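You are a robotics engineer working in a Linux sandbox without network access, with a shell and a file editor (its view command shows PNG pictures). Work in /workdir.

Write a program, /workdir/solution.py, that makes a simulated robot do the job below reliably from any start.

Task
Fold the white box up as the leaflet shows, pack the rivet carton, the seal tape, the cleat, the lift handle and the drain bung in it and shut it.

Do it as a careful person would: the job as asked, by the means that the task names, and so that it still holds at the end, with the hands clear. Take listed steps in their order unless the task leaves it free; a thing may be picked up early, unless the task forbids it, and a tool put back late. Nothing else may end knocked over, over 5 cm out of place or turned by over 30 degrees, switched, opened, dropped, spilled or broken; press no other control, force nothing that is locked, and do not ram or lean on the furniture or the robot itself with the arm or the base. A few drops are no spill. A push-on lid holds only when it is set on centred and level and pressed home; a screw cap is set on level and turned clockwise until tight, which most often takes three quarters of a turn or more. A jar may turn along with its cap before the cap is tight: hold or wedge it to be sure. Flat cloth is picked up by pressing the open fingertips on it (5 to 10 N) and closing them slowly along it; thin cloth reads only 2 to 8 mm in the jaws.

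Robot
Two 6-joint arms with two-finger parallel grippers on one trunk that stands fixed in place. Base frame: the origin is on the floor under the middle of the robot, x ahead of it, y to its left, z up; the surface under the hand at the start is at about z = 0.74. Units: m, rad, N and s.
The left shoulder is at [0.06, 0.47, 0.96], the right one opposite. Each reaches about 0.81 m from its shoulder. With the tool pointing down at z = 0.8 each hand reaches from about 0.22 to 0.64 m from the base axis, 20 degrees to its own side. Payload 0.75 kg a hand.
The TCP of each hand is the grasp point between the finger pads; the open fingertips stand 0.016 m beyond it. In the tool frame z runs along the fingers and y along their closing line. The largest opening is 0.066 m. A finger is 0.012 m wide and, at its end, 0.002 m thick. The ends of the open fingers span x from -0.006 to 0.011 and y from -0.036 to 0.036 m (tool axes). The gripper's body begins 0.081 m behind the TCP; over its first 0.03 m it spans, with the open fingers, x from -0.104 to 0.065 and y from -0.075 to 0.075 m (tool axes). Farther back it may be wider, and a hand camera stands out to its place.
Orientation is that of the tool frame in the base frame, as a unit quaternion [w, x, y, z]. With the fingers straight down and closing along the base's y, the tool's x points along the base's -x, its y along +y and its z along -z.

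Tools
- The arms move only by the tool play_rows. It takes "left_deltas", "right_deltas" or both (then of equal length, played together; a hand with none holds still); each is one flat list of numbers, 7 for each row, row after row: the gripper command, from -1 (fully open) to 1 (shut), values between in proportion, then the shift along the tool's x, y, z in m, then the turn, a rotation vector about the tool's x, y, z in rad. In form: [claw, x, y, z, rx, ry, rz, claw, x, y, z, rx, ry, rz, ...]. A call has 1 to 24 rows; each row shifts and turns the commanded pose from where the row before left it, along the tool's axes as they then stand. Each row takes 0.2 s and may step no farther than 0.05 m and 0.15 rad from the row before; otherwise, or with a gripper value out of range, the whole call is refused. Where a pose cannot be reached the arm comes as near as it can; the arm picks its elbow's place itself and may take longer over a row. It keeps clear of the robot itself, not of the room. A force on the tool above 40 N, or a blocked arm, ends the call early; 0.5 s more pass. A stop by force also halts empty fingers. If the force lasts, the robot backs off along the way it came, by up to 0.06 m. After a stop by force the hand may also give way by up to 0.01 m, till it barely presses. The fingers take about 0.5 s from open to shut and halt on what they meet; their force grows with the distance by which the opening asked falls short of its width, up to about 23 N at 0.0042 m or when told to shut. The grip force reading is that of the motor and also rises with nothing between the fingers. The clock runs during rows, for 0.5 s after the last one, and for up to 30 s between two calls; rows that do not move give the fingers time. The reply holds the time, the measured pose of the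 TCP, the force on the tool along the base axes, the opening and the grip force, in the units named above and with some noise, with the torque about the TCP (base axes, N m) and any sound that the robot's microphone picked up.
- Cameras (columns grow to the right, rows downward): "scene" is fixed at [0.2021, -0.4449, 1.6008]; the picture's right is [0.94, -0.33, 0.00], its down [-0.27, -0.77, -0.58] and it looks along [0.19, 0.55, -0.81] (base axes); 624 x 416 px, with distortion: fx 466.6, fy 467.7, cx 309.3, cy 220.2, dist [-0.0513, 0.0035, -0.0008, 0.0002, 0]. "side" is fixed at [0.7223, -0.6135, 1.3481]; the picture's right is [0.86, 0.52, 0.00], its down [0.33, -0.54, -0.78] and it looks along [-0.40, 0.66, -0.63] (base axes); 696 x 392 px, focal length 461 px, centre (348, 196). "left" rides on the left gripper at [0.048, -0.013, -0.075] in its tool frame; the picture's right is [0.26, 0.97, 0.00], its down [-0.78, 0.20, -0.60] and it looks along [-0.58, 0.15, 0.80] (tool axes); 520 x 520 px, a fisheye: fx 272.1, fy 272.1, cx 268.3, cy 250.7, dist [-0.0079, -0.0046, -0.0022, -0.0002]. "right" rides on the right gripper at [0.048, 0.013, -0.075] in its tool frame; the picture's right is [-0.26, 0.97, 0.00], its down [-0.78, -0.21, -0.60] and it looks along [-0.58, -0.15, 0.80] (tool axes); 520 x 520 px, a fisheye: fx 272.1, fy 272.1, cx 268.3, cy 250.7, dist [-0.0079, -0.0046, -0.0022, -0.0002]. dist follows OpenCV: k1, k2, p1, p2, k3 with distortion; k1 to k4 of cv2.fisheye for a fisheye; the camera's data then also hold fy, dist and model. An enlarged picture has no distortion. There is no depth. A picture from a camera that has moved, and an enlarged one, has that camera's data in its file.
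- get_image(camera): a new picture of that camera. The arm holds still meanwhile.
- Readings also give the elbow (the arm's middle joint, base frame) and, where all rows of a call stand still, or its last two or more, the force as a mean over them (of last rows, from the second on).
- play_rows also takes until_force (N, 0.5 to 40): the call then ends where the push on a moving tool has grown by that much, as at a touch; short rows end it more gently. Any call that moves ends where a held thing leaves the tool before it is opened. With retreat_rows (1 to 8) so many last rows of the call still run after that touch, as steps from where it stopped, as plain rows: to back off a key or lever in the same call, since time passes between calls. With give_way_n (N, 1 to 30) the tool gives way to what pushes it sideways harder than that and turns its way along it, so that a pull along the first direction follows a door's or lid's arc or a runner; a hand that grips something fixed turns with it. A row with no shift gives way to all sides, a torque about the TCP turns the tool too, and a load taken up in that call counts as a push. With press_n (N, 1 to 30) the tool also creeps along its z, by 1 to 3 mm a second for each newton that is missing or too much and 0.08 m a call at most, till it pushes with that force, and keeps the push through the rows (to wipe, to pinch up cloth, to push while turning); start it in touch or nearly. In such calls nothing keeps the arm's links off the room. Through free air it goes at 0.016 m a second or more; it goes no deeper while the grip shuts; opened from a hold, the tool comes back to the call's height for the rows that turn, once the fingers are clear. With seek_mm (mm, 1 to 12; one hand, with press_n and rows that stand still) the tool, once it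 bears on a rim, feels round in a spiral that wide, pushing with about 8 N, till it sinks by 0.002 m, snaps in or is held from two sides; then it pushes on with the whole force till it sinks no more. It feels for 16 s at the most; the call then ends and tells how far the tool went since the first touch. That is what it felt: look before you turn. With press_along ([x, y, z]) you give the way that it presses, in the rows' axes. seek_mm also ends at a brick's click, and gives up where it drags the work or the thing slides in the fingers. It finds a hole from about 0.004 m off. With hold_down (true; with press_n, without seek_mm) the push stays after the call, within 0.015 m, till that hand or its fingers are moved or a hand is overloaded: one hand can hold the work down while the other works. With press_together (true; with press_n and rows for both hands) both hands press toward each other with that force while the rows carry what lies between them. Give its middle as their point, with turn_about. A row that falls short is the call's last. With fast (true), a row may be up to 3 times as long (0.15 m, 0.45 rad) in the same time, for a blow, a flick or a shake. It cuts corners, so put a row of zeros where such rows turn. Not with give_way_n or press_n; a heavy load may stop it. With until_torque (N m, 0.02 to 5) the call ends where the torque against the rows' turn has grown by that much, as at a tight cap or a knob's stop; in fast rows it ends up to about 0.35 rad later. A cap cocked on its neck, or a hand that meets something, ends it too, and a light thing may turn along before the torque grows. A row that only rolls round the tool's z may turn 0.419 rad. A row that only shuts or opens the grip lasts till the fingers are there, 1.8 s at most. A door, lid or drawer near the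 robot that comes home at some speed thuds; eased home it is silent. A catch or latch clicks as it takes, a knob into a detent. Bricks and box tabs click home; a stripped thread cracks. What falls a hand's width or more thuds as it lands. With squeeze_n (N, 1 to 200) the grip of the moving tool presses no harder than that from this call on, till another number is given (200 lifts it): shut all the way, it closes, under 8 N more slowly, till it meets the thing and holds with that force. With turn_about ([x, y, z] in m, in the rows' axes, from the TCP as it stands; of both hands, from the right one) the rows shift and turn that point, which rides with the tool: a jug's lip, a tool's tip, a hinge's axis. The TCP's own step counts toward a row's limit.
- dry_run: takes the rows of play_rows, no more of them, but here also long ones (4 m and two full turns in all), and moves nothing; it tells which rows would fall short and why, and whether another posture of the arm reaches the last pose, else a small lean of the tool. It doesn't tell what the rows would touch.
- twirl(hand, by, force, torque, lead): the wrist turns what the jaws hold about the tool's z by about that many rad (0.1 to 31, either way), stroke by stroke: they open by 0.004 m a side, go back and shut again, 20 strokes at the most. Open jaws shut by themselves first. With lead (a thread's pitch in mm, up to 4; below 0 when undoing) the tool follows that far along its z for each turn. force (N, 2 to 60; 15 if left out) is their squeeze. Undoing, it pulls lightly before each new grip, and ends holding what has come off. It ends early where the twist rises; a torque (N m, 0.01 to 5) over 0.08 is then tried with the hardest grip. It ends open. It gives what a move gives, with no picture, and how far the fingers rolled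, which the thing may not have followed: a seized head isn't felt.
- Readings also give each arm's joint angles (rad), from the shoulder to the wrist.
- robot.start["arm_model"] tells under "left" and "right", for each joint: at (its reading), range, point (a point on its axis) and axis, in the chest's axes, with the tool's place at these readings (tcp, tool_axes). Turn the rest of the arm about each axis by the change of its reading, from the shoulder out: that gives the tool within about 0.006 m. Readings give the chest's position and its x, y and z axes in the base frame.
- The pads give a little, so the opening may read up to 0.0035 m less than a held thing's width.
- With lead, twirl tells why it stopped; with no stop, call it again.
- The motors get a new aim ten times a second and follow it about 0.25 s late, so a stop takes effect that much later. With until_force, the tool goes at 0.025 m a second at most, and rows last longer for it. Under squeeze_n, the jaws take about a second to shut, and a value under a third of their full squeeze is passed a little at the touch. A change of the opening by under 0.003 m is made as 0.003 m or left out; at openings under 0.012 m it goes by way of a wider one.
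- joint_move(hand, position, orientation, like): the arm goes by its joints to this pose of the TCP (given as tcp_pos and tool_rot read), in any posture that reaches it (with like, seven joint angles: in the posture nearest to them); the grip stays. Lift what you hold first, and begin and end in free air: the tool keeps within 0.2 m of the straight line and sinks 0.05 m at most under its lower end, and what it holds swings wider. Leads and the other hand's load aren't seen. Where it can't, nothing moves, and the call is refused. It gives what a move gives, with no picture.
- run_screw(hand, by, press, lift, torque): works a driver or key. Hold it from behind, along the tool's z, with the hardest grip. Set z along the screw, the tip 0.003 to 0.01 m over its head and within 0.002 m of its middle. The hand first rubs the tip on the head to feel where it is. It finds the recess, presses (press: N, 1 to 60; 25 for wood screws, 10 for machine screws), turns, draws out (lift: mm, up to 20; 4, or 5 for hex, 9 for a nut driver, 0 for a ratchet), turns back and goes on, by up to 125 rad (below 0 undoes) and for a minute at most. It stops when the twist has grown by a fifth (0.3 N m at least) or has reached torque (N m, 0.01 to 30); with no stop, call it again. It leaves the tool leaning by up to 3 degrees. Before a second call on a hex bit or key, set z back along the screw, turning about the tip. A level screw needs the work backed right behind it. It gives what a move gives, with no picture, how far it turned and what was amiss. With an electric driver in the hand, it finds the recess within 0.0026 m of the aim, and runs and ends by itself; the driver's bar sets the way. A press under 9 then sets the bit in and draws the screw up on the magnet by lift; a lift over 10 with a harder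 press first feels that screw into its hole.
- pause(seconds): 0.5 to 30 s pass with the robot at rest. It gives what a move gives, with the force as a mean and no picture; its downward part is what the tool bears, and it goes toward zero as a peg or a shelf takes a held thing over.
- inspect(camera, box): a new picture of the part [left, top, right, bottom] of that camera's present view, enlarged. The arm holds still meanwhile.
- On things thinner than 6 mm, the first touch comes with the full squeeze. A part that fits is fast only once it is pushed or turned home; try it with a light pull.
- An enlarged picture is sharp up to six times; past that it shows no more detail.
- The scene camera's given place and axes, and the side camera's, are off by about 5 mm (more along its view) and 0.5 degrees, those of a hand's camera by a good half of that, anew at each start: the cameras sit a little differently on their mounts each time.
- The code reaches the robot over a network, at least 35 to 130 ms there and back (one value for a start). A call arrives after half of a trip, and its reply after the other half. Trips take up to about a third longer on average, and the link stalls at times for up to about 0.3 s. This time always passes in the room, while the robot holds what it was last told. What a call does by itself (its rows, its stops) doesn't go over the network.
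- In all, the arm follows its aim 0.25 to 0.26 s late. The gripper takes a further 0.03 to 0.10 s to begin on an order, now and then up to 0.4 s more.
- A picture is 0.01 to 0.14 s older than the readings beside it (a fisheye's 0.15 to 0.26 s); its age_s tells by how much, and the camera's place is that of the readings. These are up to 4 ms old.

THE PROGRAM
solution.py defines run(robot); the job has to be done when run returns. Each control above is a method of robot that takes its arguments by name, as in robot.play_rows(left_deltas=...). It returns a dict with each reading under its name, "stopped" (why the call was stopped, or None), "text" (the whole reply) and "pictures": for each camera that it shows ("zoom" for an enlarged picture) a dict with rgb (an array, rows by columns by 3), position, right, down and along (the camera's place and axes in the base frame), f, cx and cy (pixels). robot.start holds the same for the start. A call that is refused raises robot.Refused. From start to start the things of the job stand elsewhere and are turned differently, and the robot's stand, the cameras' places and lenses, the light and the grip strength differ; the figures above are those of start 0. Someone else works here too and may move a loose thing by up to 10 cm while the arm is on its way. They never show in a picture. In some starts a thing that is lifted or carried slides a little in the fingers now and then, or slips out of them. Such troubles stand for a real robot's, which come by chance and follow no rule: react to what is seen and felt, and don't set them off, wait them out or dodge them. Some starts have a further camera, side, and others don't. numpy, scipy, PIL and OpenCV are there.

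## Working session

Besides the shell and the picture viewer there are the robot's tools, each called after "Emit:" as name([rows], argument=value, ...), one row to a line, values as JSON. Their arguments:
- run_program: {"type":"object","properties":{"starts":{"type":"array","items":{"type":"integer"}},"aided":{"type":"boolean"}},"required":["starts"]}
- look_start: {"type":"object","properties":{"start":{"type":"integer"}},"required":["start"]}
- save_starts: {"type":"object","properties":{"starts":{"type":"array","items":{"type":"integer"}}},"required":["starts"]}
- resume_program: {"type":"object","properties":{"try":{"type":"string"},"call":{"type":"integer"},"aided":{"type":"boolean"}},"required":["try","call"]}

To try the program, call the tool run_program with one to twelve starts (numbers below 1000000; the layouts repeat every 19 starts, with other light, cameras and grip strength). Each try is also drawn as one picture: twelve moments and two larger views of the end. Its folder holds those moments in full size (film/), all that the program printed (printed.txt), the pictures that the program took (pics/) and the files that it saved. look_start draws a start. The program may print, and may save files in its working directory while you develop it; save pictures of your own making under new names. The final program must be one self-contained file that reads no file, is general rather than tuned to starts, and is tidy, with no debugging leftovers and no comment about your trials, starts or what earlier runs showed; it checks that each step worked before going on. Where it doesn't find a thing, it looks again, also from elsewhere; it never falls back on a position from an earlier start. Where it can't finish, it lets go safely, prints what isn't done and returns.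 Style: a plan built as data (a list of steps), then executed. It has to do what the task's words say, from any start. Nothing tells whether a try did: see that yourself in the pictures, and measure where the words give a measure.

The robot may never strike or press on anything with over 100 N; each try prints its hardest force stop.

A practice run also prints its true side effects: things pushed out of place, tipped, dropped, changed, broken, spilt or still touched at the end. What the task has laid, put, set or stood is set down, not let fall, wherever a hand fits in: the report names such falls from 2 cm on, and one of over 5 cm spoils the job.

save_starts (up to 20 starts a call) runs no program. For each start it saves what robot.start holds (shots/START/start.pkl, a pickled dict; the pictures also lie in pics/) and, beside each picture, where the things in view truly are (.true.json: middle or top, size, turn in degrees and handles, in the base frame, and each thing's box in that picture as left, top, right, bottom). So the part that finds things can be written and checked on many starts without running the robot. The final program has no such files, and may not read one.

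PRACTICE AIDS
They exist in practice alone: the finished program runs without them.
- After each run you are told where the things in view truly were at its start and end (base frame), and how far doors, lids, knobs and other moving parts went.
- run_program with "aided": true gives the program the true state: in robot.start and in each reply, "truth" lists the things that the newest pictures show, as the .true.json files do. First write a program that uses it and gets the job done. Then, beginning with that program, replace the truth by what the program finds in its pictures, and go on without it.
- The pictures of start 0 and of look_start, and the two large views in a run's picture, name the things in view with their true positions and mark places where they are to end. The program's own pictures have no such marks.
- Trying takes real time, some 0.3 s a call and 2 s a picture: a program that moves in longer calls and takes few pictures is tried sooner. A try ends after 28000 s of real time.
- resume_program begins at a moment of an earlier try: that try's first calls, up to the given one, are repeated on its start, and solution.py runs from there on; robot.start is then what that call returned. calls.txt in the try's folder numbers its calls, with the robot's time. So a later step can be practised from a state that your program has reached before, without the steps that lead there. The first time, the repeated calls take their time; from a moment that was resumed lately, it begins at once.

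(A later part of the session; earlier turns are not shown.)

```bash
cd /workdir && W=190 bash dev/p.sh 083 | head -40
```

```text
place -120 > 4 [350. 114. 4.] ['10 right things@1', '6 right joints@1']
seen 239 754/1048 off[-3 -2]0 fbe=86 ffe=85 front=49 nbe=85 near=86 nfe=86
seen 247 526/740 off[-4 -2]0 far=87
252 rolled | r [-3.2 -64.8 14.9] e[-3.2 5.1 2.7] F[-1.2 -1. 1.5] g36.7
pic 253 off[-4 -3]0 ffe=90 front=88 inner=50 near=90 nfe=90 top=94
256 tilted0 | r [-0.9 -72.8 17.3] e[2.1 0.8 4.4] F[-3.4 -6.9 3.7] g34.1
258 tilted | r [-1.2 -73.4 13.2] e[1.8 0.2 0.3] F[1.7 1.1 3.2] g34.1
pic 259 off[-3 -10]0 far=90 inner=59 top=97
260 shut | r [-1. -73.2 11.6] e[2. 0.4 -1.3] F[-0.1 -2.1 6.7] g12.1
pic 261 off[-4 0]0 inner=111 top=70
seen 270 443/675 front~88 off[-2 -2]-0 front=90 inner=100 nfe=90(85) top=79
== 270 roll the inner wall over
!! call 274 ['heard: click, click'] None
274 ridge | l [-0.9 -69.1 53.3] e[-0.9 0.9 -0.1] F[-1.1 -1.4 13.8] g39.4
pic 275 off[-2 -2]-0
== 277 press the tabs home
== 277 end
```

```bash
cd /workdir && cat > /tmp/e.py <<'E'
exec(open('/workdir/dev/ed.py').read())
s=open('dev/job.py').read()
a=s.index('        rig.move(speed=0.03, left=lid_push(box, 70, 90, 1)'); b=s.index('        require(lid_angle() > 76, "the flap does not')
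ed('job',s[a:b],'''        for inward in (-62, -57, -52):  # the lid stays squeezed between the hands, or the flap's spring would shove the box
            rig.move(speed=0.03, left=lid_push(box, 72, 90, 3), right=from_front(box, inward, 73))
            show("entry"), peek(r=0, cams=["right"])
            rig.move(speed=0.02, left=lid_push(box, 78, 90, 2), right=from_front(box, inward, 61))
            show(f"over {lid_angle():.1f}"), peek(r=0, cams=["right"])
            if lid_angle() > 76:
                break
''','rig.gap("right") < 0.013, "the double','rig.gap("right") < 0.016, "the double','            show("tilted0", "right")\n','')
ed('all','10, 3','99, 1')
E
python3 /tmp/e.py; python3 dev/mk.py all 079_start132 518; sed -i 's/in (-62, -57, -52)/in (-71, -62, -57)/' solution.py
```

```text
(no output)
```

Emit:
resume_program(try="079_start132", call=518, aided=true)

```text
start 132: the program ran to its end; ended at 950 s after 30 calls; force stops 0; side effects: kit box lid is still touched; kit box flap is still touched; picture: runs/084_start132/film.png
truly, at the start (base frame, m): white box middle [0.362, 0.187, 0.741], turned 16.0 degrees; rivet carton middle [0.283, -0.16, 0.75], turned -20.0 degrees; white box inside top [0.362, 0.188, 0.743], turned 16.0 degrees; seal tape middle [0.555, -0.169, 0.749], turned 166.0 degrees; cleat middle [0.403, -0.036, 0.749], turned -156.0 degrees; lift handle middle [0.431, -0.117, 0.75], turned -31.0 degrees; drain bung middle [0.292, -0.063, 0.75], turned 0.0 degrees; white box left side middle [0.241, 0.151, 0.741], turned to 0.0 degrees (shut 90.0, open 0.0); white box front wall middle [0.391, 0.089, 0.741], turned to -0.0 degrees (shut 90.0, open 0.0); white box left front ear middle [0.27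, 0.053, 0.741], turned to -0.0 degrees (shut 90.0, open 0.0); white box wall top middle [0.399, 0.063, 0.741], turned to -0.0 degrees (shut 90.0, open 0.0); white box inner wall middle [0.407, 0.036, 0.741], turned to -0.0 degrees (shut 90.0, open 0.0); white box back wall middle [0.334, 0.284, 0.741], turned to -0.0 degrees (shut 90.0, open 0.0); white box left back ear middle [0.213, 0.248, 0.741], turned to 0.0 degrees (shut 90.0, open 0.0); white box right side middle [0.484, 0.222, 0.741], turned to 0.0 degrees (shut 90.0, open 0.0); white box right front ear middle [0.512, 0.124, 0.741], turned to -0.0 degrees (shut 90.0, open 0.0)
truly, at the end (base frame, m): white box middle [0.345, 0.136, 0.741], turned -2.0 degrees; rivet carton middle [0.375, 0.136, 0.753], turned -92.0 degrees; white box inside top [0.345, 0.138, 0.743], turned -2.0 degrees; seal tape middle [0.319, 0.113, 0.752], turned -169.0 degrees; cleat middle [0.282, 0.139, 0.752], turned -91.0 degrees; lift handle middle [0.415, 0.137, 0.753], turned 88.0 degrees; drain bung middle [0.322, 0.173, 0.753], turned 53.0 degrees; white box lid middle [0.346, 0.144, 0.811], turned to 72.6 degrees (shut 90.0, open 0.0); white box lid flap middle [0.343, 0.07, 0.812], turned to 91.9 degrees (shut 90.0, open 0.0); white box wall top middle [0.343, 0.064, 0.791], turned to 88.5 degrees (shut 90.0, open 0.0); white box front wall middle [0.343, 0.06, 0.766], turned to 90.6 degrees (shut 90.0, open 0.0); white box inner wall middle [0.343, 0.067, 0.766], turned to 90.6 degrees (shut 90.0, open 0.0); white box right lid wing middle [0.441, 0.132, 0.794], turned to 95.1 degrees (shut 90.0, open 0.0); white box back wall middle [0.348, 0.213, 0.766], turned to 90.5 degrees (shut 90.0, open 0.0); white box left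 lid wing middle [0.25, 0.139, 0.794], turned to 94.6 degrees (shut 90.0, open 0.0); white box left front ear middle [0.271, 0.066, 0.766], turned to 90.1 degrees (shut 90.0, open 0.0)
truly, parts that move: white box left side turns from 90 (shut) to 0 (open) degrees: 0 at the start, 0 to 89.8 on the way, 89.8 at the end; white box front wall turns from 90 (shut) to 0 (open) degrees: -0 at the start, -0 to 90.6 on the way, 90.6 at the end; white box left front ear turns from 90 (shut) to 0 (open) degrees: -0 at the start, -0 to 90.1 on the way, 90.1 at the end; white box wall top turns from 90 (shut) to 0 (open) degrees: -0 at the start, -0 to 88.5 on the way, 88.5 at the end; white box inner wall turns from 90 (shut) to 0 (open) degrees: -0 at the start, -0 to 96.4 on the way, 90.6 at the end; white box back wall turns from 90 (shut) to 0 (open) degrees: -0 at the start, -0 to 90.6 on the way, 90.5 at the end; white box left back ear turns from 90 (shut) to 0 (open) degrees: 0 at the start, 0 to 85.8 on the way, 85.8 at the end; white box right side turns from 90 (shut) to 0 (open) degrees: 0 at the start, 0 to 89.7 on the way, 89.7 at the end
```

```bash
cd /workdir && W=190 bash dev/p.sh 084 534 | sed -E 's/ g[0-9.]+//g; s/\[[-0-9.]+ /[/g' | head -40; python3 dev/mk.py all 079_start28 529
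```

```text
534 tuck | l [-0.6 95.7] e[-0. -1.3] F[3.2 1.9] | r [-63.3 91.8] e[-1.7 0.5] F[-7.8 1.7]
pic 535 off[2]0 flap=94
536 entry | l [-6.3 80.5] e[2. -0.6] F[2.7 2.8] | r [-70.5 72.8] e[0.5 -0.2] F[-0.1 0.9]
pic 537 off[2]0 back=89 flap=81 lid=74
538 over 74.2 | l [-8.1 76.9] e[2.8 4.3] F[14.1 19.4] | r [-71.1 68.6] e[-0.1 7.6] F[-16.1 12.7]
pic 539 off[3]0 back=90
540 entry | l [-6.4 81. ] e[1.8 -0.1] F[-1.6 -2.4] | r [-66. 72.8] e[-4. -0.2] F[-3.7 -2. ]
pic 541 off[4]0 back=86 lid=77
542 over 72.4 | l [-10.3 80.6] e[0.5 8. ] F[15.8 22.3] | r [-69.8 60.8] e[-7.8 -0.2] F[-12.1 5.7]
pic 543 off[4]0 back=91 flap=90 lid=72
544 entry | l [-6.4 80.9] e[1.8 -0.3] F[1.2 -0.3] | r [-62. 73.6] e[-5. 0.6] F[-6.8 0. ]
pic 545 off[6]0 back=86 flap=84 lid=78
546 over 72.0 | l [-9.6 81.1] e[1.2 8.4] F[12.5 19.8] | r [-66.4 60.3] e[-9.4 -0.7] F[-14.8 6.3]
pic 547 off[6]0 back=90 flap=92 inner=91 lid=73 top=88
TROUBLE 547 shut the lid - the flap does not clear the wall ['shut_box', 'shut_lid']
pic 548 off[6]0
== 548 end
```

Emit:
resume_program(try="079_start28", call=529, aided=true)

```text
start 28: the program ran to its end; ended at 972 s after 32 calls; force stops 0; side effects: none; picture: runs/085_start28/film.png
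truly, at the start (base frame, m): white box middle [0.275, 0.279, 0.741], turned -27.0 degrees; rivet carton middle [0.364, -0.12, 0.75], turned 20.0 degrees; white box inside top [0.276, 0.28, 0.743], turned -27.0 degrees; seal tape middle [0.525, -0.033, 0.749], turned 166.0 degrees; cleat middle [0.623, 0.074, 0.749], turned -3.0 degrees; lift handle middle [0.476, 0.068, 0.75], turned 15.0 degrees; drain bung middle [0.353, 0.027, 0.75], turned 4.0 degrees; lamp rocker middle [0.32, -0.18, 0.759], turned -87.0 degrees; white box right front ear middle [0.342, 0.13, 0.741], turned to -0.0 degrees (shut 90.0, open 0.0); voltmeter middle [0.405, -0.195, 0.754], turned -86.0 degrees; lamp rocker middle [0.32, -0.236, 0.759], turned -94.0 degrees; leaflet middle [0.635, 0.401, 0.873], turned -97.0 degrees; white box inner wall middle [0.205, 0.139, 0.741], turned to -0.0 degrees (shut 90.0, open 0.0); white box right lid wing middle [0.469, 0.405, 0.741], turned to 0.0 degrees (shut 90.0, open 0.0); white box right back ear middle [0.433, 0.312, 0.741], turned to 0.0 degrees (shut 90.0, open 0.0); white box wall top middle [0.217, 0.163, 0.741], turned to -0.0 degrees (shut 90.0, open 0.0)
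truly, at the end (base frame, m): white box middle [0.341, 0.201, 0.741], turned 14.0 degrees; rivet carton middle [0.371, 0.212, 0.753], turned -74.0 degrees; white box inside top [0.34, 0.202, 0.743], turned 14.0 degrees; seal tape middle [0.329, 0.171, 0.752], turned -143.0 degrees; cleat middle [0.28, 0.182, 0.752], turned 104.0 degrees; lift handle middle [0.407, 0.221, 0.753], turned 105.0 degrees; drain bung middle [0.31, 0.227, 0.753], turned 105.0 degrees; horn rocker middle [0.32, -0.348, 0.759], turned -92.0 degrees; lamp rocker middle [0.32, -0.292, 0.759], turned -88.0 degrees; main switch grip middle [0.405, -0.338, 0.756], turned -96.0 degrees; lamp rocker middle [0.32, -0.236, 0.759], turned -94.0 degrees; power outlet barrel middle [0.405, -0.27, 0.76], turned -90.0 degrees; white box back wall middle [0.321, 0.276, 0.766], turned to 87.5 degrees (shut 90.0, open 0.0); white box left back ear middle [0.25, 0.253, 0.766], turned to 89.4 degrees (shut 90.0, open 0.0); white box right back ear middle [0.394, 0.29, 0.766], turned to 89.4 degrees (shut 90.0, open 0.0); white box lid middle [0.339, 0.207, 0.788], turned to 94.1 degrees (shut 90.0, open 0.0)
truly, parts that move: white box right front ear turns from 90 (shut) to 0 (open) degrees: -0 at the start, -29.2 to 150.5 on the way, 89.6 at the end; white box inner wall turns from 90 (shut) to 0 (open) degrees: -0 at the start, -0 to 109.6 on the way, 98.8 at the end; white box right lid wing turns from 90 (shut) to 0 (open) degrees: 0 at the start, 0 to 163.7 on the way, 92.9 at the end; white box right back ear turns from 90 (shut) to 0 (open) degrees: 0 at the start, -29.6 to 153 on the way, 89.4 at the end; white box wall top turns from 90 (shut) to 0 (open) degrees: -0 at the start, -0.1 to 97.3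 on the way, 80.3 at the end; white box left back ear turns from 90 (shut) to 0 (open) degrees: 0 at the start, -32.5 to 155 on the way, 89.4 at the end; white box back wall turns from 90 (shut) to 0 (open) degrees: -0 at the start, -1.5 to 90.5 on the way, 87.5 at the end; white box left lid wing turns from 90 (shut) to 0 (open) degrees: 0 at the start, 0 to 166.8 on the way, 95.1 at the end
```

```bash
cd /workdir && W=190 bash dev/p.sh 085 534 | sed -E 's/ g[0-9.]+//g; s/\[[-0-9.]+ /[/g' | head -40
```

```text
seen 535 247/496 back~38 off[-2]0 far=90 ffe=90 flap=66 front=90 fw=93 inner=99 nfe=90 nw=96 top=80
538 lid 61 | l [2.7 93.9] e[3.3 -3.2] F[6.1 2.7] | r [-82.5 40.7] e[-2.5 0.7] F[-6.1 3.3]
pic 539 off[-5]-1 back=90 lid=59
542 ready 61 | l [1.1 94.4] e[1.7 -2.6] F[5.1 2.6] | r [-79.1 110.1] e[1.4 1. ] F[-0.1 1.9]
pic 543 off[-7]-1
544 tuck | l [0.8 94.3] e[1.4 -2.7] F[4.7 1.2] | r [-64.7 93.5] e[-3.1 2.5] F[-8.3 1.9]
pic 545 off[-7]-1 back=89 flap=98 lid=61
546 entry | l [-4.5 76. ] e[3.7 -5.1] F[4.6 4.3] | r [-65.8 76. ] e[-3.8 3. ] F[-6.5 2.5]
pic 547 off[-5]-1 back=86 flap=92 lid=79
548 over 79.4 | l [-7.8 68.6] e[3. -4. ] F[5.5 3.2] | r [-66.3 61.9] e[-4.3 0.9] F[-7.5 1.7]
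pic 549 off[-3]-2 lid=84
550 in 86 | l [-9.9 59.3] e[2.7 -4.6] F[3. 4.9] | r [-75. 60. ] e[-1. -2. ] F[6.6 -3. ]
pic 551 off[-3]-2 back=87 flap=89 lid=90
553 down | l [-10.4 51. ] e[3.1 -4. ] F[4.6 16.9]
pic 554 off[-3]-2 back=90 flap=87 lid=93 near=90
seen 560 103/197 back~88 lid~90 off[0]0 back=88 flap=86 lid=94(90)
== 560 shut the lid
== 561 take the hands away
== 561 end
```

```bash
cd /workdir && cat > /tmp/e.py <<'E'
exec(open('/workdir/dev/ed.py').read())
s=open('dev/job.py').read()
a=s.index('        for inward in (-62, -57, -52)'); b=s.index('        require(lid_angle() > 76, "the flap does not')
ed('job',s[a:b],'''        for inward in (-63, -56, -49):  # the flap's spring shoves the box away, so the finger keeps after it
            rig.move(speed=0.03, left=lid_push(box, 70, 90), right=from_front(box, inward, 67))
            show("entry"), peek(r=0, cams=["right"])
            rig.move(speed=0.02, left=[lid_push(box, a, 90, 2) for a in (74, 78)], right=[from_front(box, inward + 3, 58)] * 2)
            show(f"over {lid_angle():.1f}"), peek(r=0, cams=["right"])
            if lid_angle() > 76:
                break
''')
E
python3 /tmp/e.py; python3 dev/mk.py all 079_start132 518; sed -i 's/in (-63, -56, -49)/in (-73, -63, -56)/' solution.py
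```

```text
(no output)
```

Emit:
resume_program(try="079_start132", call=518, aided=true)

```text
start 132: the program ran to its end; ended at 949 s after 29 calls; force stops 0; side effects: kit box lid is still touched; kit box flap is still touched; picture: runs/086_start132/film.png
truly, at the start (base frame, m): white box middle [0.362, 0.187, 0.741], turned 16.0 degrees; rivet carton middle [0.283, -0.16, 0.75], turned -20.0 degrees; white box inside top [0.362, 0.188, 0.743], turned 16.0 degrees; seal tape middle [0.555, -0.169, 0.749], turned 166.0 degrees; cleat middle [0.403, -0.036, 0.749], turned -156.0 degrees; lift handle middle [0.431, -0.117, 0.75], turned -31.0 degrees; drain bung middle [0.292, -0.063, 0.75], turned 0.0 degrees; white box left side middle [0.241, 0.151, 0.741], turned to 0.0 degrees (shut 90.0, open 0.0); white box front wall middle [0.391, 0.089, 0.741], turned to -0.0 degrees (shut 90.0, open 0.0); white box left front ear middle [0.27, 0.053, 0.741], turned to -0.0 degrees (shut 90.0, open 0.0); white box wall top middle [0.399, 0.063, 0.741], turned to -0.0 degrees (shut 90.0, open 0.0); white box inner wall middle [0.407, 0.036, 0.741], turned to -0.0 degrees (shut 90.0, open 0.0); white box back wall middle [0.334, 0.284, 0.741], turned to -0.0 degrees (shut 90.0, open 0.0); white box left back ear middle [0.213, 0.248, 0.741], turned to 0.0 degrees (shut 90.0, open 0.0); white box right side middle [0.484, 0.222, 0.741], turned to 0.0 degrees (shut 90.0, open 0.0); white box right front ear middle [0.512, 0.124, 0.741], turned to -0.0 degrees (shut 90.0, open 0.0)
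truly, at the end (base frame, m): white box middle [0.346, 0.142, 0.741], turned -2.0 degrees; rivet carton middle [0.375, 0.14, 0.753], turned -92.0 degrees; white box inside top [0.346, 0.144, 0.743], turned -2.0 degrees; seal tape middle [0.325, 0.116, 0.752], turned -171.0 degrees; cleat middle [0.282, 0.144, 0.752], turned -91.0 degrees; lift handle middle [0.415, 0.141, 0.753], turned 88.0 degrees; drain bung middle [0.325, 0.172, 0.753], turned 88.0 degrees; white box lid flap middle [0.343, 0.078, 0.811], turned to 97.3 degrees (shut 90.0, open 0.0); white box wall top middle [0.343, 0.07, 0.791], turned to 87.8 degrees (shut 90.0, open 0.0); white box lid middle [0.346, 0.15, 0.811], turned to 73.3 degrees (shut 90.0, open 0.0); white box front wall middle [0.343, 0.066, 0.766], turned to 90.5 degrees (shut 90.0, open 0.0); white box inner wall middle [0.343, 0.073, 0.767], turned to 91.4 degrees (shut 90.0, open 0.0); white box left front ear middle [0.271, 0.072, 0.766], turned to 90.0 degrees (shut 90.0, open 0.0); white box right lid wing middle [0.441, 0.138, 0.794], turned to 95.0 degrees (shut 90.0, open 0.0); white box left lid wing middle [0.25, 0.145, 0.794], turned to 94.6 degrees (shut 90.0, open 0.0); white box back wall middle [0.348, 0.219, 0.766], turned to 90.4 degrees (shut 90.0, open 0.0)
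truly, parts that move: white box left side turns from 90 (shut) to 0 (open) degrees: 0 at the start, 0 to 89.8 on the way, 89.8 at the end; white box front wall turns from 90 (shut) to 0 (open) degrees: -0 at the start, -0 to 90.5 on the way, 90.5 at the end; white box left front ear turns from 90 (shut) to 0 (open) degrees: -0 at the start, -0 to 90 on the way, 90 at the end; white box wall top turns from 90 (shut) to 0 (open) degrees: -0 at the start, -0 to 87.8 on the way, 87.8 at the end; white box inner wall turns from 90 (shut) to 0 (open) degrees: -0 at the start, -0 to 96.4 on the way, 91.4 at the end; white box back wall turns from 90 (shut) to 0 (open) degrees: -0 at the start, -0 to 90.6 on the way, 90.4 at the end; white box left back ear turns from 90 (shut) to 0 (open) degrees: 0 at the start, 0 to 85.8 on the way, 85.8 at the end; white box right side turns from 90 (shut) to 0 (open) degrees: 0 at the start, 0 to 89.7 on the way, 89.7 at the end
```

```bash
cd /workdir && W=190 bash dev/p.sh 086 534 | sed -E 's/ g[0-9.]+//g; s/\[[-0-9.]+ /[/g' | head -40; sed -n '/def pictures/,/def local/p' dev/job.py; sed -n '/^def seek_lid/,/^def locate/p' dev/vision.py; cat /tmp/l2.py
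```

```text
pic 534 off[1]0 back=88 flap=94 lid=64
535 entry | l [-7.6 83.2] e[-0.4 -0.7] F[2.3 1.1] | r [-70.4 71.3] e[2.6 4.3] F[0.7 2.5]
pic 536 off[1]0 flap=84 lid=74
537 over 72.8 | l [-12. 80.5] e[-1.2 7.9] F[10.7 19. ] | r [-73.2 58. ] e[-3.2 -0. ] F[-10.9 4.8]
pic 538 off[1]0 back=91 flap=89
539 entry | l [-9.4 84.8] e[-2.2 0.9] F[-1.8 -2.4] | r [-60.8 67.4] e[2.2 0.4] F[-1.7 -2.3]
pic 540 off[7]0 back=86 lid=76
541 over 71.6 | l [-13.5 83.1] e[-2.7 10.5] F[13.5 22.4] | r [-62.3 58.5] e[-2.3 0.5] F[-7.8 3.5]
pic 542 off[8]0 back=91 flap=96 inner=92 lid=72 top=88
543 entry | l [-9.5 85.4] e[-2.4 1.5] F[-2.2 -2.3] | r [-56. 67. ] e[0. 0. ] F[-3.7 -3.1]
pic 544 off[10]0 back=86 flap=93 lid=77
545 over 71.5 | l [-12.9 83.2] e[-2. 10.6] F[8.8 18.1] | r [-57. 57.1] e[-4. -0.9] F[-12.5 3.2]
pic 546 off[12]0 back=90 flap=97 lid=73
TROUBLE 546 shut the lid - the flap does not clear the wall ['shut_box', 'shut_lid']
pic 547 off[12]0
== 547 end
    def pictures(self, hands, margin):
        balls = box_balls(self.box)[:, :3]
        middle = (balls.min(0) + balls.max(0)) / 2
        radius = np.linalg.norm(balls - middle, axis=1).max() + margin
        return [self.rig.look(name) if name in HANDS else self.rig.look(name, middle, radius)
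                for name in self.rig.lenses if name in hands or name not in HANDS]

    def watch(self, *hands, shift=0.012, loose=None):
        """Fit the box to new pictures from the fixed cameras and these hands."""
        box, views = self.box.copy(), self.pictures(hands, shift)
        matched, sought = locate(box, views, shift, loose or {})
        compare(box, views, matched, sought, loose)
        require(matched.sum() > max(60, 0.3 * sought.sum()), "the box is not seen where it should be")
        self.box = box

    def find_box(self, creases):
        """Look for the box with both hands, from one side after another."""
        loose = {name: (-30 if "ear" in name else -4, 100) for name in creases}
        for heading in (0, 50, -50):
            x, y = np.clip(self.box.t[:2, 3], (0.3, 0.05), (0.42, 0.3))
            self.tour("left", [((x, y + 0.1, 0.25), 15, -60, 150 + heading)])
            self.tour("right", [((x, y - 0.22, 0.2), 30, 70, 250 + heading)])
            with contextlib.suppress(Trouble):
                return self.watch(*HANDS, shift=0.13, loose=loose)
        raise Trouble("the box was not found")

    # ------------------------------------------------------------ small moves
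    def local(self, hand):
def seek_lid(box, views):
    """Set the back wall and the lid together; the lid's folded edges count too, where they border on bare table."""
    pick, corners = np.flatnonzero(CARRIED[EDGE_PANEL, INDEX["back"]]), OUTLINES[INDEX["lid"]]
    ring = np.linspace(corners, np.roll(corners, -1, 0), 20).reshape(-1, 2)
    rings = [np.c_[ring + k * (ring - corners.mean(0)), np.zeros(len(ring))] for k in (0, 0.26)]

    def tried(angles):
        return box.copy({"back": angles[0], "lid": np.clip(angles[1] - angles[0], 0, 94)})

    def score(angles):
        t = tried(angles).frames()[0][INDEX["lid"]]
        rim, beyond = (p @ t[:3, :3].T + t[:3, 3] for p in rings)
        seen = sum(v.evidence(tried(angles), pick) + np.sum(v.stray(beyond, 0.002) - 3 * v.stray(rim, 0.004)) for v in views)
        return seen - min(abs(angles[1] - box["back"] - box["lid"]), 15)

    best = max(((back, back + lid) for back in range(24, 89, 8) for lid in range(0, 97, 4)), key=score)
    box.angles = tried(max(best + np.array(list(itertools.product((-4, 0, 4), (-2, 0, 2)))), key=score)).angles


def table_grid(centre, half, cell, z):
    s = np.arange(-half, half + cell / 2, cell)
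    x, y = np.meshgrid(centre[0] + s, centre[1] + s)
    return np.stack([x, y, np.full_like(x, z)], -1)


def find_blank(views, centre, half, yaws, cell=0.005):
    """The place at which the flat blank best explains the pale patch on the table, and how well."""
    grid = table_grid(centre, half + 0.35, cell, TABLE + BOARD)
    votes = 0
    for v in views:
        px = v.project(grid)
        ahead = (grid - v.t[:3, 3]) @ v.t[:3, 2] > 0.03
        lit = (sample((~v.dark).astype(np.float32), px) > 0.99) & ahead
        if lit.sum() > 200:
            pale = sample(v.pale, px)
            wood, board = np.percentile(pale[lit], [8, 92])
            votes = votes + lit * np.clip((pale - (wood + board) / 2) / 0.06, -1, 1)
    votes = np.clip(votes + np.zeros(grid.shape[:2]), -1, 1).astype(np.float32)
    k, best = int(round(0.35 / cell)), (-1, None)
    for yaw in yaws:
        mask = np.zeros((2 * k + 1, 2 * k + 1), np.uint8)
        for poly in OUTLINES:
            cv2.fillPoly(mask, [np.round((poly @ rz(yaw)[:2, :2].T / cell + k) * 16).astype(np.int32)], 1, shift=4)
        disc = cv2.getStructuringElement(cv2.MORPH_ELLIPSE, (9, 9))
        wide, core = cv2.dilate(mask, disc).astype(np.float32), cv2.erode(mask, disc).astype(np.float32)
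        shape = 2 * mask - wide - 0.8 * core
        _, score, _, (i, j) = cv2.minMaxLoc(cv2.matchTemplate(votes, shape / np.abs(shape).sum(), cv2.TM_CCORR))
        if score > best[0]:
            best = score, Box(*grid[j + k, i + k, :2], yaw)
    return best


def sight_blank(view, box):
    """Where a camera stands relative to the flat blank, and how sharply that is known; None if it is not seen well."""
    _, rough = find_blank([view], box.t[:2, 3], 0.05, box.yaw + np.radians(np.arange(-8, 9, 2)))
    still = np.zeros(len(NAMES))
    info = refine(rough, [view], (14, 10, 8, 6, 4, 3, 2, 2), np.zeros(6), still, [0.02] * 3 + [0.06] * 3)[-6:, -6:]
    if view.matched.sum() < 130 or view.matched.sum() < 0.6 * view.sought.sum():
        return None
    cov = np.linalg.inv(info + np.eye(6)) + np.diag([0.0003] * 3 + [0.0012] * 3) ** 2
    return inv(rough.t) @ view.t, np.linalg.cholesky(np.linalg.inv(cov)).T


def finger_outline():
    """Points and tangents along the outline of the open fingers as the hand's camera sees them (tool frame)."""
    a, da = np.array([7.67, 36.0, 15.46]), np.array([0.213, 0.402, -1])
    b, db = np.array([-1.75, 33.0, 15.56]), np.array([-0.351, 0.095, -1])
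    end = np.array([9.42, 0, -0.1])
    rows = [(a + t * da, da) for t in range(2, 30, 2)] + [(b + t * db, -db) for t in range(2, 60, 3)]
    rows = np.array(rows + [(b + t * end, unit(end)) for t in np.linspace(0.2, 0.8, 6)])
    return np.vstack([rows[:, 0], rows[:, 0] * [1, -1, 1]]) / 1000, np.vstack([rows[:, 1], rows[:, 1] * [-1, 1, -1]])


def find_mount(views, nominal):
    """The camera's place on the hand, from the outline of the open fingers in its pictures."""
    cam, (p, along) = views[0], finger_outline()
    img = cv2.GaussianBlur(np.log(np.mean([v.rgb.mean(2) for v in views], 0).astype(np.float32) + 20), (0, 0), 0.8)

    def pixels(x, points):
        t = nudged(nominal, x)
        return cam.lens((points - t[:3, 3]) @ t[:3, :3])

    def outline(x):
        u = pixels(x, p)
        t = pixels(x, p + 1e-4 * along) - u
        return u, np.column_stack([-t[:, 1], t[:, 0]]) / np.linalg.norm(t, axis=1)[:, None]

    def contrast(x):
        u, n = outline(x)
        return (sample(img, u - 3 * n) - sample(img, u + 3 * n)).sum()

    steps = np.arange(-0.009, 0.0091, 0.001)
    x = max((np.r_[nominal[:3, :3] @ [a, b, c], 0, 0, 0] for a in steps for b in steps for c in (-0.003, 0, 0.003)),
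            key=contrast)
    sigma = np.array([0.0025] * 3 + [0.0045] * 3)
    for reach in (6, 4, 3, 2, 2):
        u, n = outline(x)
        off, depth = find_steps(img, u, n, reach)
        w = (depth > 0.1) / (1 + (4 * off / reach) ** 2) / 0.3 ** 2
        jac = np.column_stack([((pixels(x + 1e-5 * e, p) - u) * n).sum(1) / 1e-5 for e in np.eye(6)])
        x = x + np.linalg.solve(jac.T * w @ jac + np.diag(sigma ** -2), jac.T * w @ off - x / sigma ** 2)
    return nudged(nominal, x)


class Calibration:
    """How the arms and the cameras truly stand, from sightings of the flat blank."""
    ARM = np.array([0.006] * 3 + [0.04] * 3 + [0.005] * 3 + [0.006] * 3 + [0.0004] * 3 + [0.003] * 3)
    FIXED = np.array([0.006] * 3 + [0.008] * 3)

    def __init__(self, start):
        self.mount = {h: inv(read_pose(start, h)) @ Camera(start["pictures"][h]).t for h in HANDS}
        self.x = {name: np.zeros(18 if name in HANDS else 6) for name in start["pictures"]}
        self.sightings, self.places = [], []

    def footing(self, hand):
        x, pivot = self.x[hand], np.array([0.3, 0.15 * SIDE[hand], 0.85])
        r = rotm(x[9:12])
        return pose(x[6:9] + pivot - r @ pivot, r)

    def tool(self, hand, q):
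        return self.footing(hand) @ fk(hand, q + self.x[hand][:6])

    def joints(self, hand, tool):
        return ik(hand, inv(self.footing(hand)) @ tool) - self.x[hand][:6]

    def camera(self, name, q, given):
        if name in HANDS:
            return self.tool(name, q) @ pose(self.x[name][12:15], rotm(self.x[name][15:])) @ self.mount[name]
        return nudged(given, self.x[name])

    def add(self, views, box):
        """Take in pictures of the flat blank lying near box; returns its place and the cameras that saw it."""
        used = []
        for v in views:
            v.t = self.camera(v.name, v.q, v.given)
            seen = sight_blank(v, box)
            if seen:
                self.sightings.append((v.name, v.q, v.given, len(self.places), *seen))
                used.append(v.name)
        if not used:
            return box, used
        self.places.append([*box.t[:2, 3], box.yaw])
        sigma = np.concatenate([self.ARM if name in HANDS else self.FIXED for name in self.x])
        cuts = np.cumsum([len(x) for x in self.x.values()])

        def misfit(y):
            *parts, places = np.split(y, cuts)
            self.x, self.places = dict(zip(self.x, parts)), places.reshape(-1, 3).tolist()
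            boxes = [Box(*p).t for p in self.places]
            return np.concatenate([root @ difference(boxes[k] @ rel, self.camera(name, q, given))
                                   for name, q, given, k, rel, root in self.sightings] + [y[:len(sigma)] / sigma])

        y = np.concatenate(list(self.x.values()) + self.places)
        misfit(least_squares(misfit, y, loss="soft_l1", f_scale=2, x_scale=0.01, max_nfev=25, ftol=1e-4).x)
        return Box(*self.places[-1]), used


def locate(box, views, shift, loose):
exec(open('/workdir/dev/vt.py').read())
ims=[]
for d in sorted(glob.glob('/workdir/runs/07[456]*')):
  run=d.split('/')[-1]
  for n in re.findall(r'seen (\d+) \S+ back~\d+ lid~',open(d+'/out.txt').read()):
    b,V,loose,es=watch_at(run,int(n))
    loose.pop("flap"); b["flap"]=88; tb,seen=true_box(es,b); b0=b.copy()
    firm = np.flatnonzero(~CARRIED[EDGE_PANEL][:, [INDEX[name] for name in loose]].any(1))
    seek_place(b,V,0.03,0.21,firm); p=np.round(difference(tb.t,b.t)*1000)[[0,1,5]]; seek_lid(b,V); a=np.round(b.lid_angles[:2])
    m,s=locate(b0,V,0.03,loose)
    print(run,n,len(V),p,a,np.round(b0.lid_angles[:2]),m.sum(),s.sum())
    if n=='533': ims+=[drawm(v,b0) for v in V]
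sheet(ims,330)
```

```bash
cd /workdir && python3 - <<'E'
exec(open('/workdir/dev/vt.py').read())
for n in ('lid','flap','far wing','top','inner'): print(n,(OUTLINES[INDEX[n]]*1000).round(1).tolist())
import os
for d in sorted(glob.glob('runs/0[5-8]*')):
    if not os.path.exists(d+'/log.pkl') or ' tuck' not in open(d+'/out.txt').read(): continue
    L=pickle.load(open(d+'/log.pkl','rb')); best=None; cur={}
    for e in L:
        T={t['name'][10:]:t['now'] for t in e.get('truth') or [] if 'now' in t}; cur.update(T)
        if 'lid flap' in T and T['lid flap']<130 and (best is None or T['lid flap']>best['lid flap']): best=dict(cur)
    print(d[5:],[best.get(k) for k in ('lid flap','left lid wing','right lid wing','lid','back wall')],end=' | ')
E
```

```text
lid [[96.5, 125.6], [96.5, 268.5], [-96.5, 268.5], [-96.5, 125.6]]
flap [[92.7, 268.5], [81.0, 310.0], [-81.0, 310.0], [-92.7, 268.5]]
far wing [[96.5, 132.0], [104.5, 133.5], [113.5, 138.5], [122.0, 148.5], [130.0, 160.0], [138.5, 177.0], [138.5, 246.5], [96.5, 263.0]]
top [[99.2, -125.6], [99.2, -132.5], [-99.2, -132.5], [-99.2, -125.6]]
inner [[99.2, -132.5], [95.8, -179.7], [73.5, -179.7], [71.5, -182.7], [40.5, -182.7], [38.5, -179.7], [-38.5, -179.7], [-40.5, -182.7], [-71.5, -182.7], [-73.5, -179.7], [-95.8, -179.7], [-99.2, -132.5]]
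050_start8 [112.0, 94.5, 93.0, 64.7, 90.5] | 054_start0 [115.2, 93.8, 92.3, 63.8, 90.5] | 055_start11 [112.2, 93.5, 91.1, 61.0, 89.7] | 055_start7 [81.8, 93.3, 94.9, 61.1, 90.6] | 068_start1 [77.9, 96.2, 94.8, 65.5, 90.7] | 068_start5 [85.2, 94.6, 94.8, 73.9, 85.2] | 070_start5 [116.8, 94.6, 94.9, 74.5, 90.5] | 071_start5 [106.4, 94.6, 94.9, 67.8, 90.5] | 072_start5 [92.1, 94.6, 94.9, 67.0, 83.7] | 073_start5 [99.4, 94.6, 94.9, 76.9, 87.9] | 074_start1 [97.9, 94.7, 95.5, 61.0, 89.3] | 074_start10 [95.6, 93.8, 95.3, 60.9, 89.1] | 074_start3 [96.1, 94.6, 95.0, 59.2, 90.5] | 075_start7 [95.7, 94.7, 94.1, 62.1, 89.1] | 076_start148 [96.1, 94.7, 95.3, 62.4, 88.8] | 076_start206 [96.5, 92.6, 95.1, 61.3, 88.9] | 076_start44 [95.9, 95.0, 95.1, 59.4, 90.3] | 076_start65 [95.8, 94.7, 94.2, 60.9, 89.1] | 078_start107 [98.6, 94.8, 94.5, 61.4, 89.5] | 079_start132 [96.6, 94.7, 94.9, 73.0, 90.5] | 079_start2 [99.9, 94.0, 95.1, 76.0, 88.0] | 079_start28 [95.5, 95.7, 93.0, 72.8, 90.6] | 079_start70 [92.2, 94.2, 95.4, 83.1, 86.5] | 079_start90 [97.2, 95.2, 95.3, 60.9, 89.5] | 080_start132 [96.4, 94.3, 94.7, 73.1, 89.2] | 081_start132 [97.1, 94.5, 94.9, 76.0, 85.6] | 082_start132 [95.4, 94.7, 95.2, 60.8, 90.2] | 084_start132 [93.9, 94.7, 95.2, 60.8, 90.5] | 085_start28 [97.9, 95.7, 93.0, 60.6, 89.3] | 086_start132 [97.3, 94.6, 95.0, 73.3, 90.4] | 
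```

```bash
cd /workdir && cat > /tmp/e.py <<'E'
exec(open('/workdir/dev/ed.py').read())
s=open('dev/job.py').read()
a=s.index('        for inward in (-63, -56, -49)'); b=s.index('        require(lid_angle() > 76, "the flap does not')
ed('job',s[a:b],'''        rig.move(speed=0.03, left=lid_push(box, 70, 90, 1), right=from_front(box, -63, 69))
        show("entry"), peek(r=0, cams=["right"])
        for inward in (-61, -56, -51, -46):  # where the flap lands on the wall, it is pushed off inwards
            rig.move(speed=0.02, left=lid_push(box, 78, 90, 1), right=from_front(box, inward, 59))
            show(f"over {lid_angle():.1f}"), peek(r=0, cams=["right"])
            if lid_angle() > 76:
                break
''')
E
python3 /tmp/e.py; python3 dev/mk.py all 079_start132 518; sed -i 's/in (-61, -56, -51, -46)/in (-71, -61, -56, -51, -46)/; s/from_front(box, -63, 69)/from_front(box, -70, 69)/' solution.py
```

```text
(no output)
```

Emit:
resume_program(try="079_start132", call=518, aided=true)

```text
start 132: the program ran to its end; ended at 971 s after 39 calls; force stops 0; side effects: none; picture: runs/087_start132/film.png
truly, at the start (base frame, m): white box middle [0.362, 0.187, 0.741], turned 16.0 degrees; rivet carton middle [0.283, -0.16, 0.75], turned -20.0 degrees; white box inside top [0.362, 0.188, 0.743], turned 16.0 degrees; seal tape middle [0.555, -0.169, 0.749], turned 166.0 degrees; cleat middle [0.403, -0.036, 0.749], turned -156.0 degrees; lift handle middle [0.431, -0.117, 0.75], turned -31.0 degrees; drain bung middle [0.292, -0.063, 0.75], turned 0.0 degrees; white box left side middle [0.241, 0.151, 0.741], turned to 0.0 degrees (shut 90.0, open 0.0); white box front wall middle [0.391, 0.089, 0.741], turned to -0.0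 degrees (shut 90.0, open 0.0); white box left front ear middle [0.27, 0.053, 0.741], turned to -0.0 degrees (shut 90.0, open 0.0); white box wall top middle [0.399, 0.063, 0.741], turned to -0.0 degrees (shut 90.0, open 0.0); white box inner wall middle [0.407, 0.036, 0.741], turned to -0.0 degrees (shut 90.0, open 0.0); white box back wall middle [0.334, 0.284, 0.741], turned to -0.0 degrees (shut 90.0, open 0.0); white box left back ear middle [0.213, 0.248, 0.741], turned to 0.0 degrees (shut 90.0, open 0.0); white box right side middle [0.484, 0.222, 0.741], turned to 0.0 degrees (shut 90.0, open 0.0); white box right front ear middle [0.512, 0.124, 0.741], turned to -0.0 degrees (shut 90.0, open 0.0)
truly, at the end (base frame, m): white box middle [0.345, 0.143, 0.741], turned -2.0 degrees; rivet carton middle [0.375, 0.143, 0.753], turned -92.0 degrees; white box inside top [0.345, 0.145, 0.743], turned -2.0 degrees; seal tape middle [0.316, 0.12, 0.752], turned -167.0 degrees; cleat middle [0.281, 0.146, 0.752], turned -90.0 degrees; lift handle middle [0.414, 0.143, 0.753], turned 88.0 degrees; drain bung middle [0.313, 0.203, 0.753], turned -10.0 degrees; lamp rocker middle [0.37, -0.386, 0.759], turned -94.0 degrees; lamp rocker middle [0.37, -0.442, 0.759], turned -88.0 degrees; lamp rocker middle [0.37, -0.33, 0.759], turned -87.0 degrees; horn rocker middle [0.37, -0.498, 0.759], turned -92.0 degrees; power outlet barrel middle [0.455, -0.42, 0.76], turned -90.0 degrees; voltmeter middle [0.455, -0.345, 0.754], turned -86.0 degrees; main switch grip middle [0.455, -0.488, 0.756], turned -96.0 degrees; white box left back ear middle [0.273, 0.219, 0.766], turned to 89.4 degrees (shut 90.0, open 0.0); white box back wall middle [0.348, 0.221, 0.766], turned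 to 87.5 degrees (shut 90.0, open 0.0)
truly, parts that move: white box left side turns from 90 (shut) to 0 (open) degrees: 0 at the start, 0 to 89.8 on the way, 89.7 at the end; white box front wall turns from 90 (shut) to 0 (open) degrees: -0 at the start, -0 to 90.6 on the way, 89.4 at the end; white box left front ear turns from 90 (shut) to 0 (open) degrees: -0 at the start, -0 to 89.6 on the way, 89.6 at the end; white box wall top turns from 90 (shut) to 0 (open) degrees: -0 at the start, -0 to 89 on the way, 88.9 at the end; white box inner wall turns from 90 (shut) to 0 (open) degrees: -0 at the start, -0 to 96.4 on the way, 90.2 at the end; white box back wall turns from 90 (shut) to 0 (open) degrees: -0 at the start, -0 to 90.6 on the way, 87.5 at the end; white box left back ear turns from 90 (shut) to 0 (open) degrees: 0 at the start, 0 to 89.4 on the way, 89.4 at the end; white box right side turns from 90 (shut) to 0 (open) degrees: 0 at the start, 0 to 89.7 on the way, 89.7 at the end
```

```bash
cd /workdir && W=190 bash dev/p.sh 087 534 | sed -E 's/ g[0-9.]+//g; s/\[[-0-9.]+ /[/g' | head -40; sed -n '/^def locate/,$p' dev/vision.py; cat dev/vt.py
```

```text
534 tuck | l [-0. 95.5] e[0.5 -1.6] F[4. 2.4] | r [-63.2 92.2] e[-1.7 0.8] F[-7.6 2.1]
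pic 535 off[1]0 flap=95
536 entry | l [-6.1 83.4] e[1.1 -0.5] F[3.4 2.7] | r [-70. 70.6] e[0. 1.6] F[0.7 2.5]
pic 537 off[1]0 flap=90 lid=71
538 over 73.2 | l [-10.1 79.3] e[0.8 6.7] F[12.1 17.6] | r [-74.8 59. ] e[-3.8 -0. ] F[-2.2 3.4]
pic 539 off[0]0 lid=72
540 over 73.2 | l [-10.2 79.2] e[0.7 6.6] F[13.6 18.7] | r [-74.8 55.9] e[-13.8 -3.1] F[-18.8 5.8]
pic 541 off[-1]0 inner=93 top=86
542 over 73.3 | l [-10.3 79.2] e[0.6 6.6] F[13.3 18.8] | r [-71.5 55.5] e[-15.5 -3.5] F[-16.2 4. ]
pic 543 off[-1]0 flap=96
544 over 78.1 | l [-11.1 71.4] e[-0.3 -1.2] F[3.2 2.5] | r [-54.2 59.2] e[-3.2 0.2] F[-7.6 1.8]
pic 545 off[13]0 back=87 flap=92 lid=84
546 in 86 | l [-12.3 59.8] e[0.3 -4.1] F[1.2 3.4] | r [-72.6 62.8] e[1.4 0.8] F[4.9 -3.4]
pic 547 off[13]0 flap=89 lid=90
549 down | l [-13.4 50.3] e[0.1 -4.7] F[3.3 14.8]
pic 550 off[13]0 back=89 flap=86 lid=94
seen 556 131/223 back~92 lid~86 off[2]1 back=88(92) inner=90(97) lid=94(86) top=89(83)
== 556 shut the lid
== 557 take the hands away
== 557 end
def locate(box, views, shift, loose):
    """Fit the box to pictures; it may be off by shift (m), and the creases in loose anywhere in their ranges."""
    firm = np.flatnonzero(~CARRIED[EDGE_PANEL][:, [INDEX[name] for name in loose]].any(1))
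    seek_place(box, views, shift, min(7 * shift, 0.6), firm)
    if shift > 0.04:
        seek_place(box, views, 0.02, 0.14, firm)
    settled = list(box.locked)
    if "lid" in loose:
        seek_lid(box, views)
        settled += ["back", "lid"]
    for name, (low, high) in loose.items():
        if name not in settled:
            seek_crease(box, views, name, low, high)
    creases = np.radians([0] + [0 if name in settled else 5 if name in loose else 2 for name in NAMES[1:]])
    refine(box, views, (7, 5, 4, 3, 2, 2), [0.004, 0.004, 0, 0, 0, 0.025], creases, [0.0005] * 3 + [0.002] * 3)
    return sum(v.matched.astype(int) for v in views), sum(v.sought.astype(int) for v in views)
exec(open('/workdir/dev/load.py').read())
TRUE_NAME = {'front wall': 'front', 'wall top': 'top', 'inner wall': 'inner', 'back wall': 'back', 'lid': 'lid', 'lid flap': 'flap'}
for a_, b_ in (('left', 'near'), ('right', 'far')):
    TRUE_NAME.update({a_ + ' side': b_, a_ + ' front ear': b_ + ' front ear', a_ + ' back ear': b_ + ' back ear', a_ + ' lid wing': b_ + ' wing'})
def short(n): return ''.join(w[0] for w in n.split()) if ' ' in n else n
def view_of(run,e):
    d=sorted(glob.glob(f'/workdir/runs/{run}*'))[0]; t=e['t']
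    v=View(dict(rgb=cv2.imread(glob.glob(f"{d}/p{e['n']:03d}_*")[0])[:,:,::-1].copy(),f=e['f'][0],fy=e['f'][1],cx=e['c'][0],cy=e['c'][1],model=e['model'],dist=e['dist'],right=t[:3,0],down=t[:3,1],along=t[:3,2],position=t[:3,3]),e['name'],e['q'])
    return v
def true_box(es,box):
    b=box.copy(); seen=set()
    for e in es:
        for t in e.get('truth') or []:
            if t['name']=='white box': b.t=Box(*t['centre'][:2],np.radians(t['yaw'])).t
            elif 'now' in t and t['name'][10:] in TRUE_NAME: b[TRUE_NAME[t['name'][10:]]]=t['now']; seen.add(TRUE_NAME[t['name'][10:]])
    return b,seen
def draw(v,box):
    im=v.rgb[:,:,::-1].copy(); p,u,n,free=v.rims(box)
    for q in u[free]: cv2.circle(im,tuple(np.round(q).astype(int)),1,(0,0,255),-1)
    return im
def sheet(ims,h=420,cols=4,f='/workdir/pics/a.png'):
    ims=[cv2.resize(i,(int(i.shape[1]*h/i.shape[0]),h),interpolation=cv2.INTER_AREA) for i in ims]
    rows=[np.hstack(ims[k:k+cols]) for k in range(0,len(ims),cols)]; W=max(r.shape[1] for r in rows)
    cv2.imwrite(f,np.vstack([np.pad(r,((0,0),(0,W-r.shape[1]),(0,0))) for r in rows]))
def watch_at(run,n):
    j,log=load(run); k,loose=log[n]['watch']; es=[log[i] for i in range(n-k+1,n+1)]
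    b=Box(0,0,0); b.t,b.angles=es[0]['box'][0].copy(),es[0]['box'][1].copy()
    return b,[view_of(run,e) for e in es],loose,es
def crop(v,im,p,r):
    u=v.project(p); k=int(v.f[0]*r/np.linalg.norm(p-v.t[:3,3])); return cv2.getRectSubPix(im,(2*k,2*k),tuple(map(float,u)))
_watch_at=watch_at
def watch_at(run,n):
    b,V,loose,es=_watch_at(run,n)
    if abs(b['top']-83)<1e-3: a=b.angles.copy(); b.lock(); b.angles=a
    return b,V,loose,es
def drawm(v,box):
    im=v.rgb[:,:,::-1].copy(); p,u,n,free=v.rims(box)
    for q,m in zip(u[free],v.matched[free]): cv2.circle(im,tuple(np.round(q).astype(int)),1+(len(im)>600),(0,200,0) if m else (0,0,255),-1)
    return im
```

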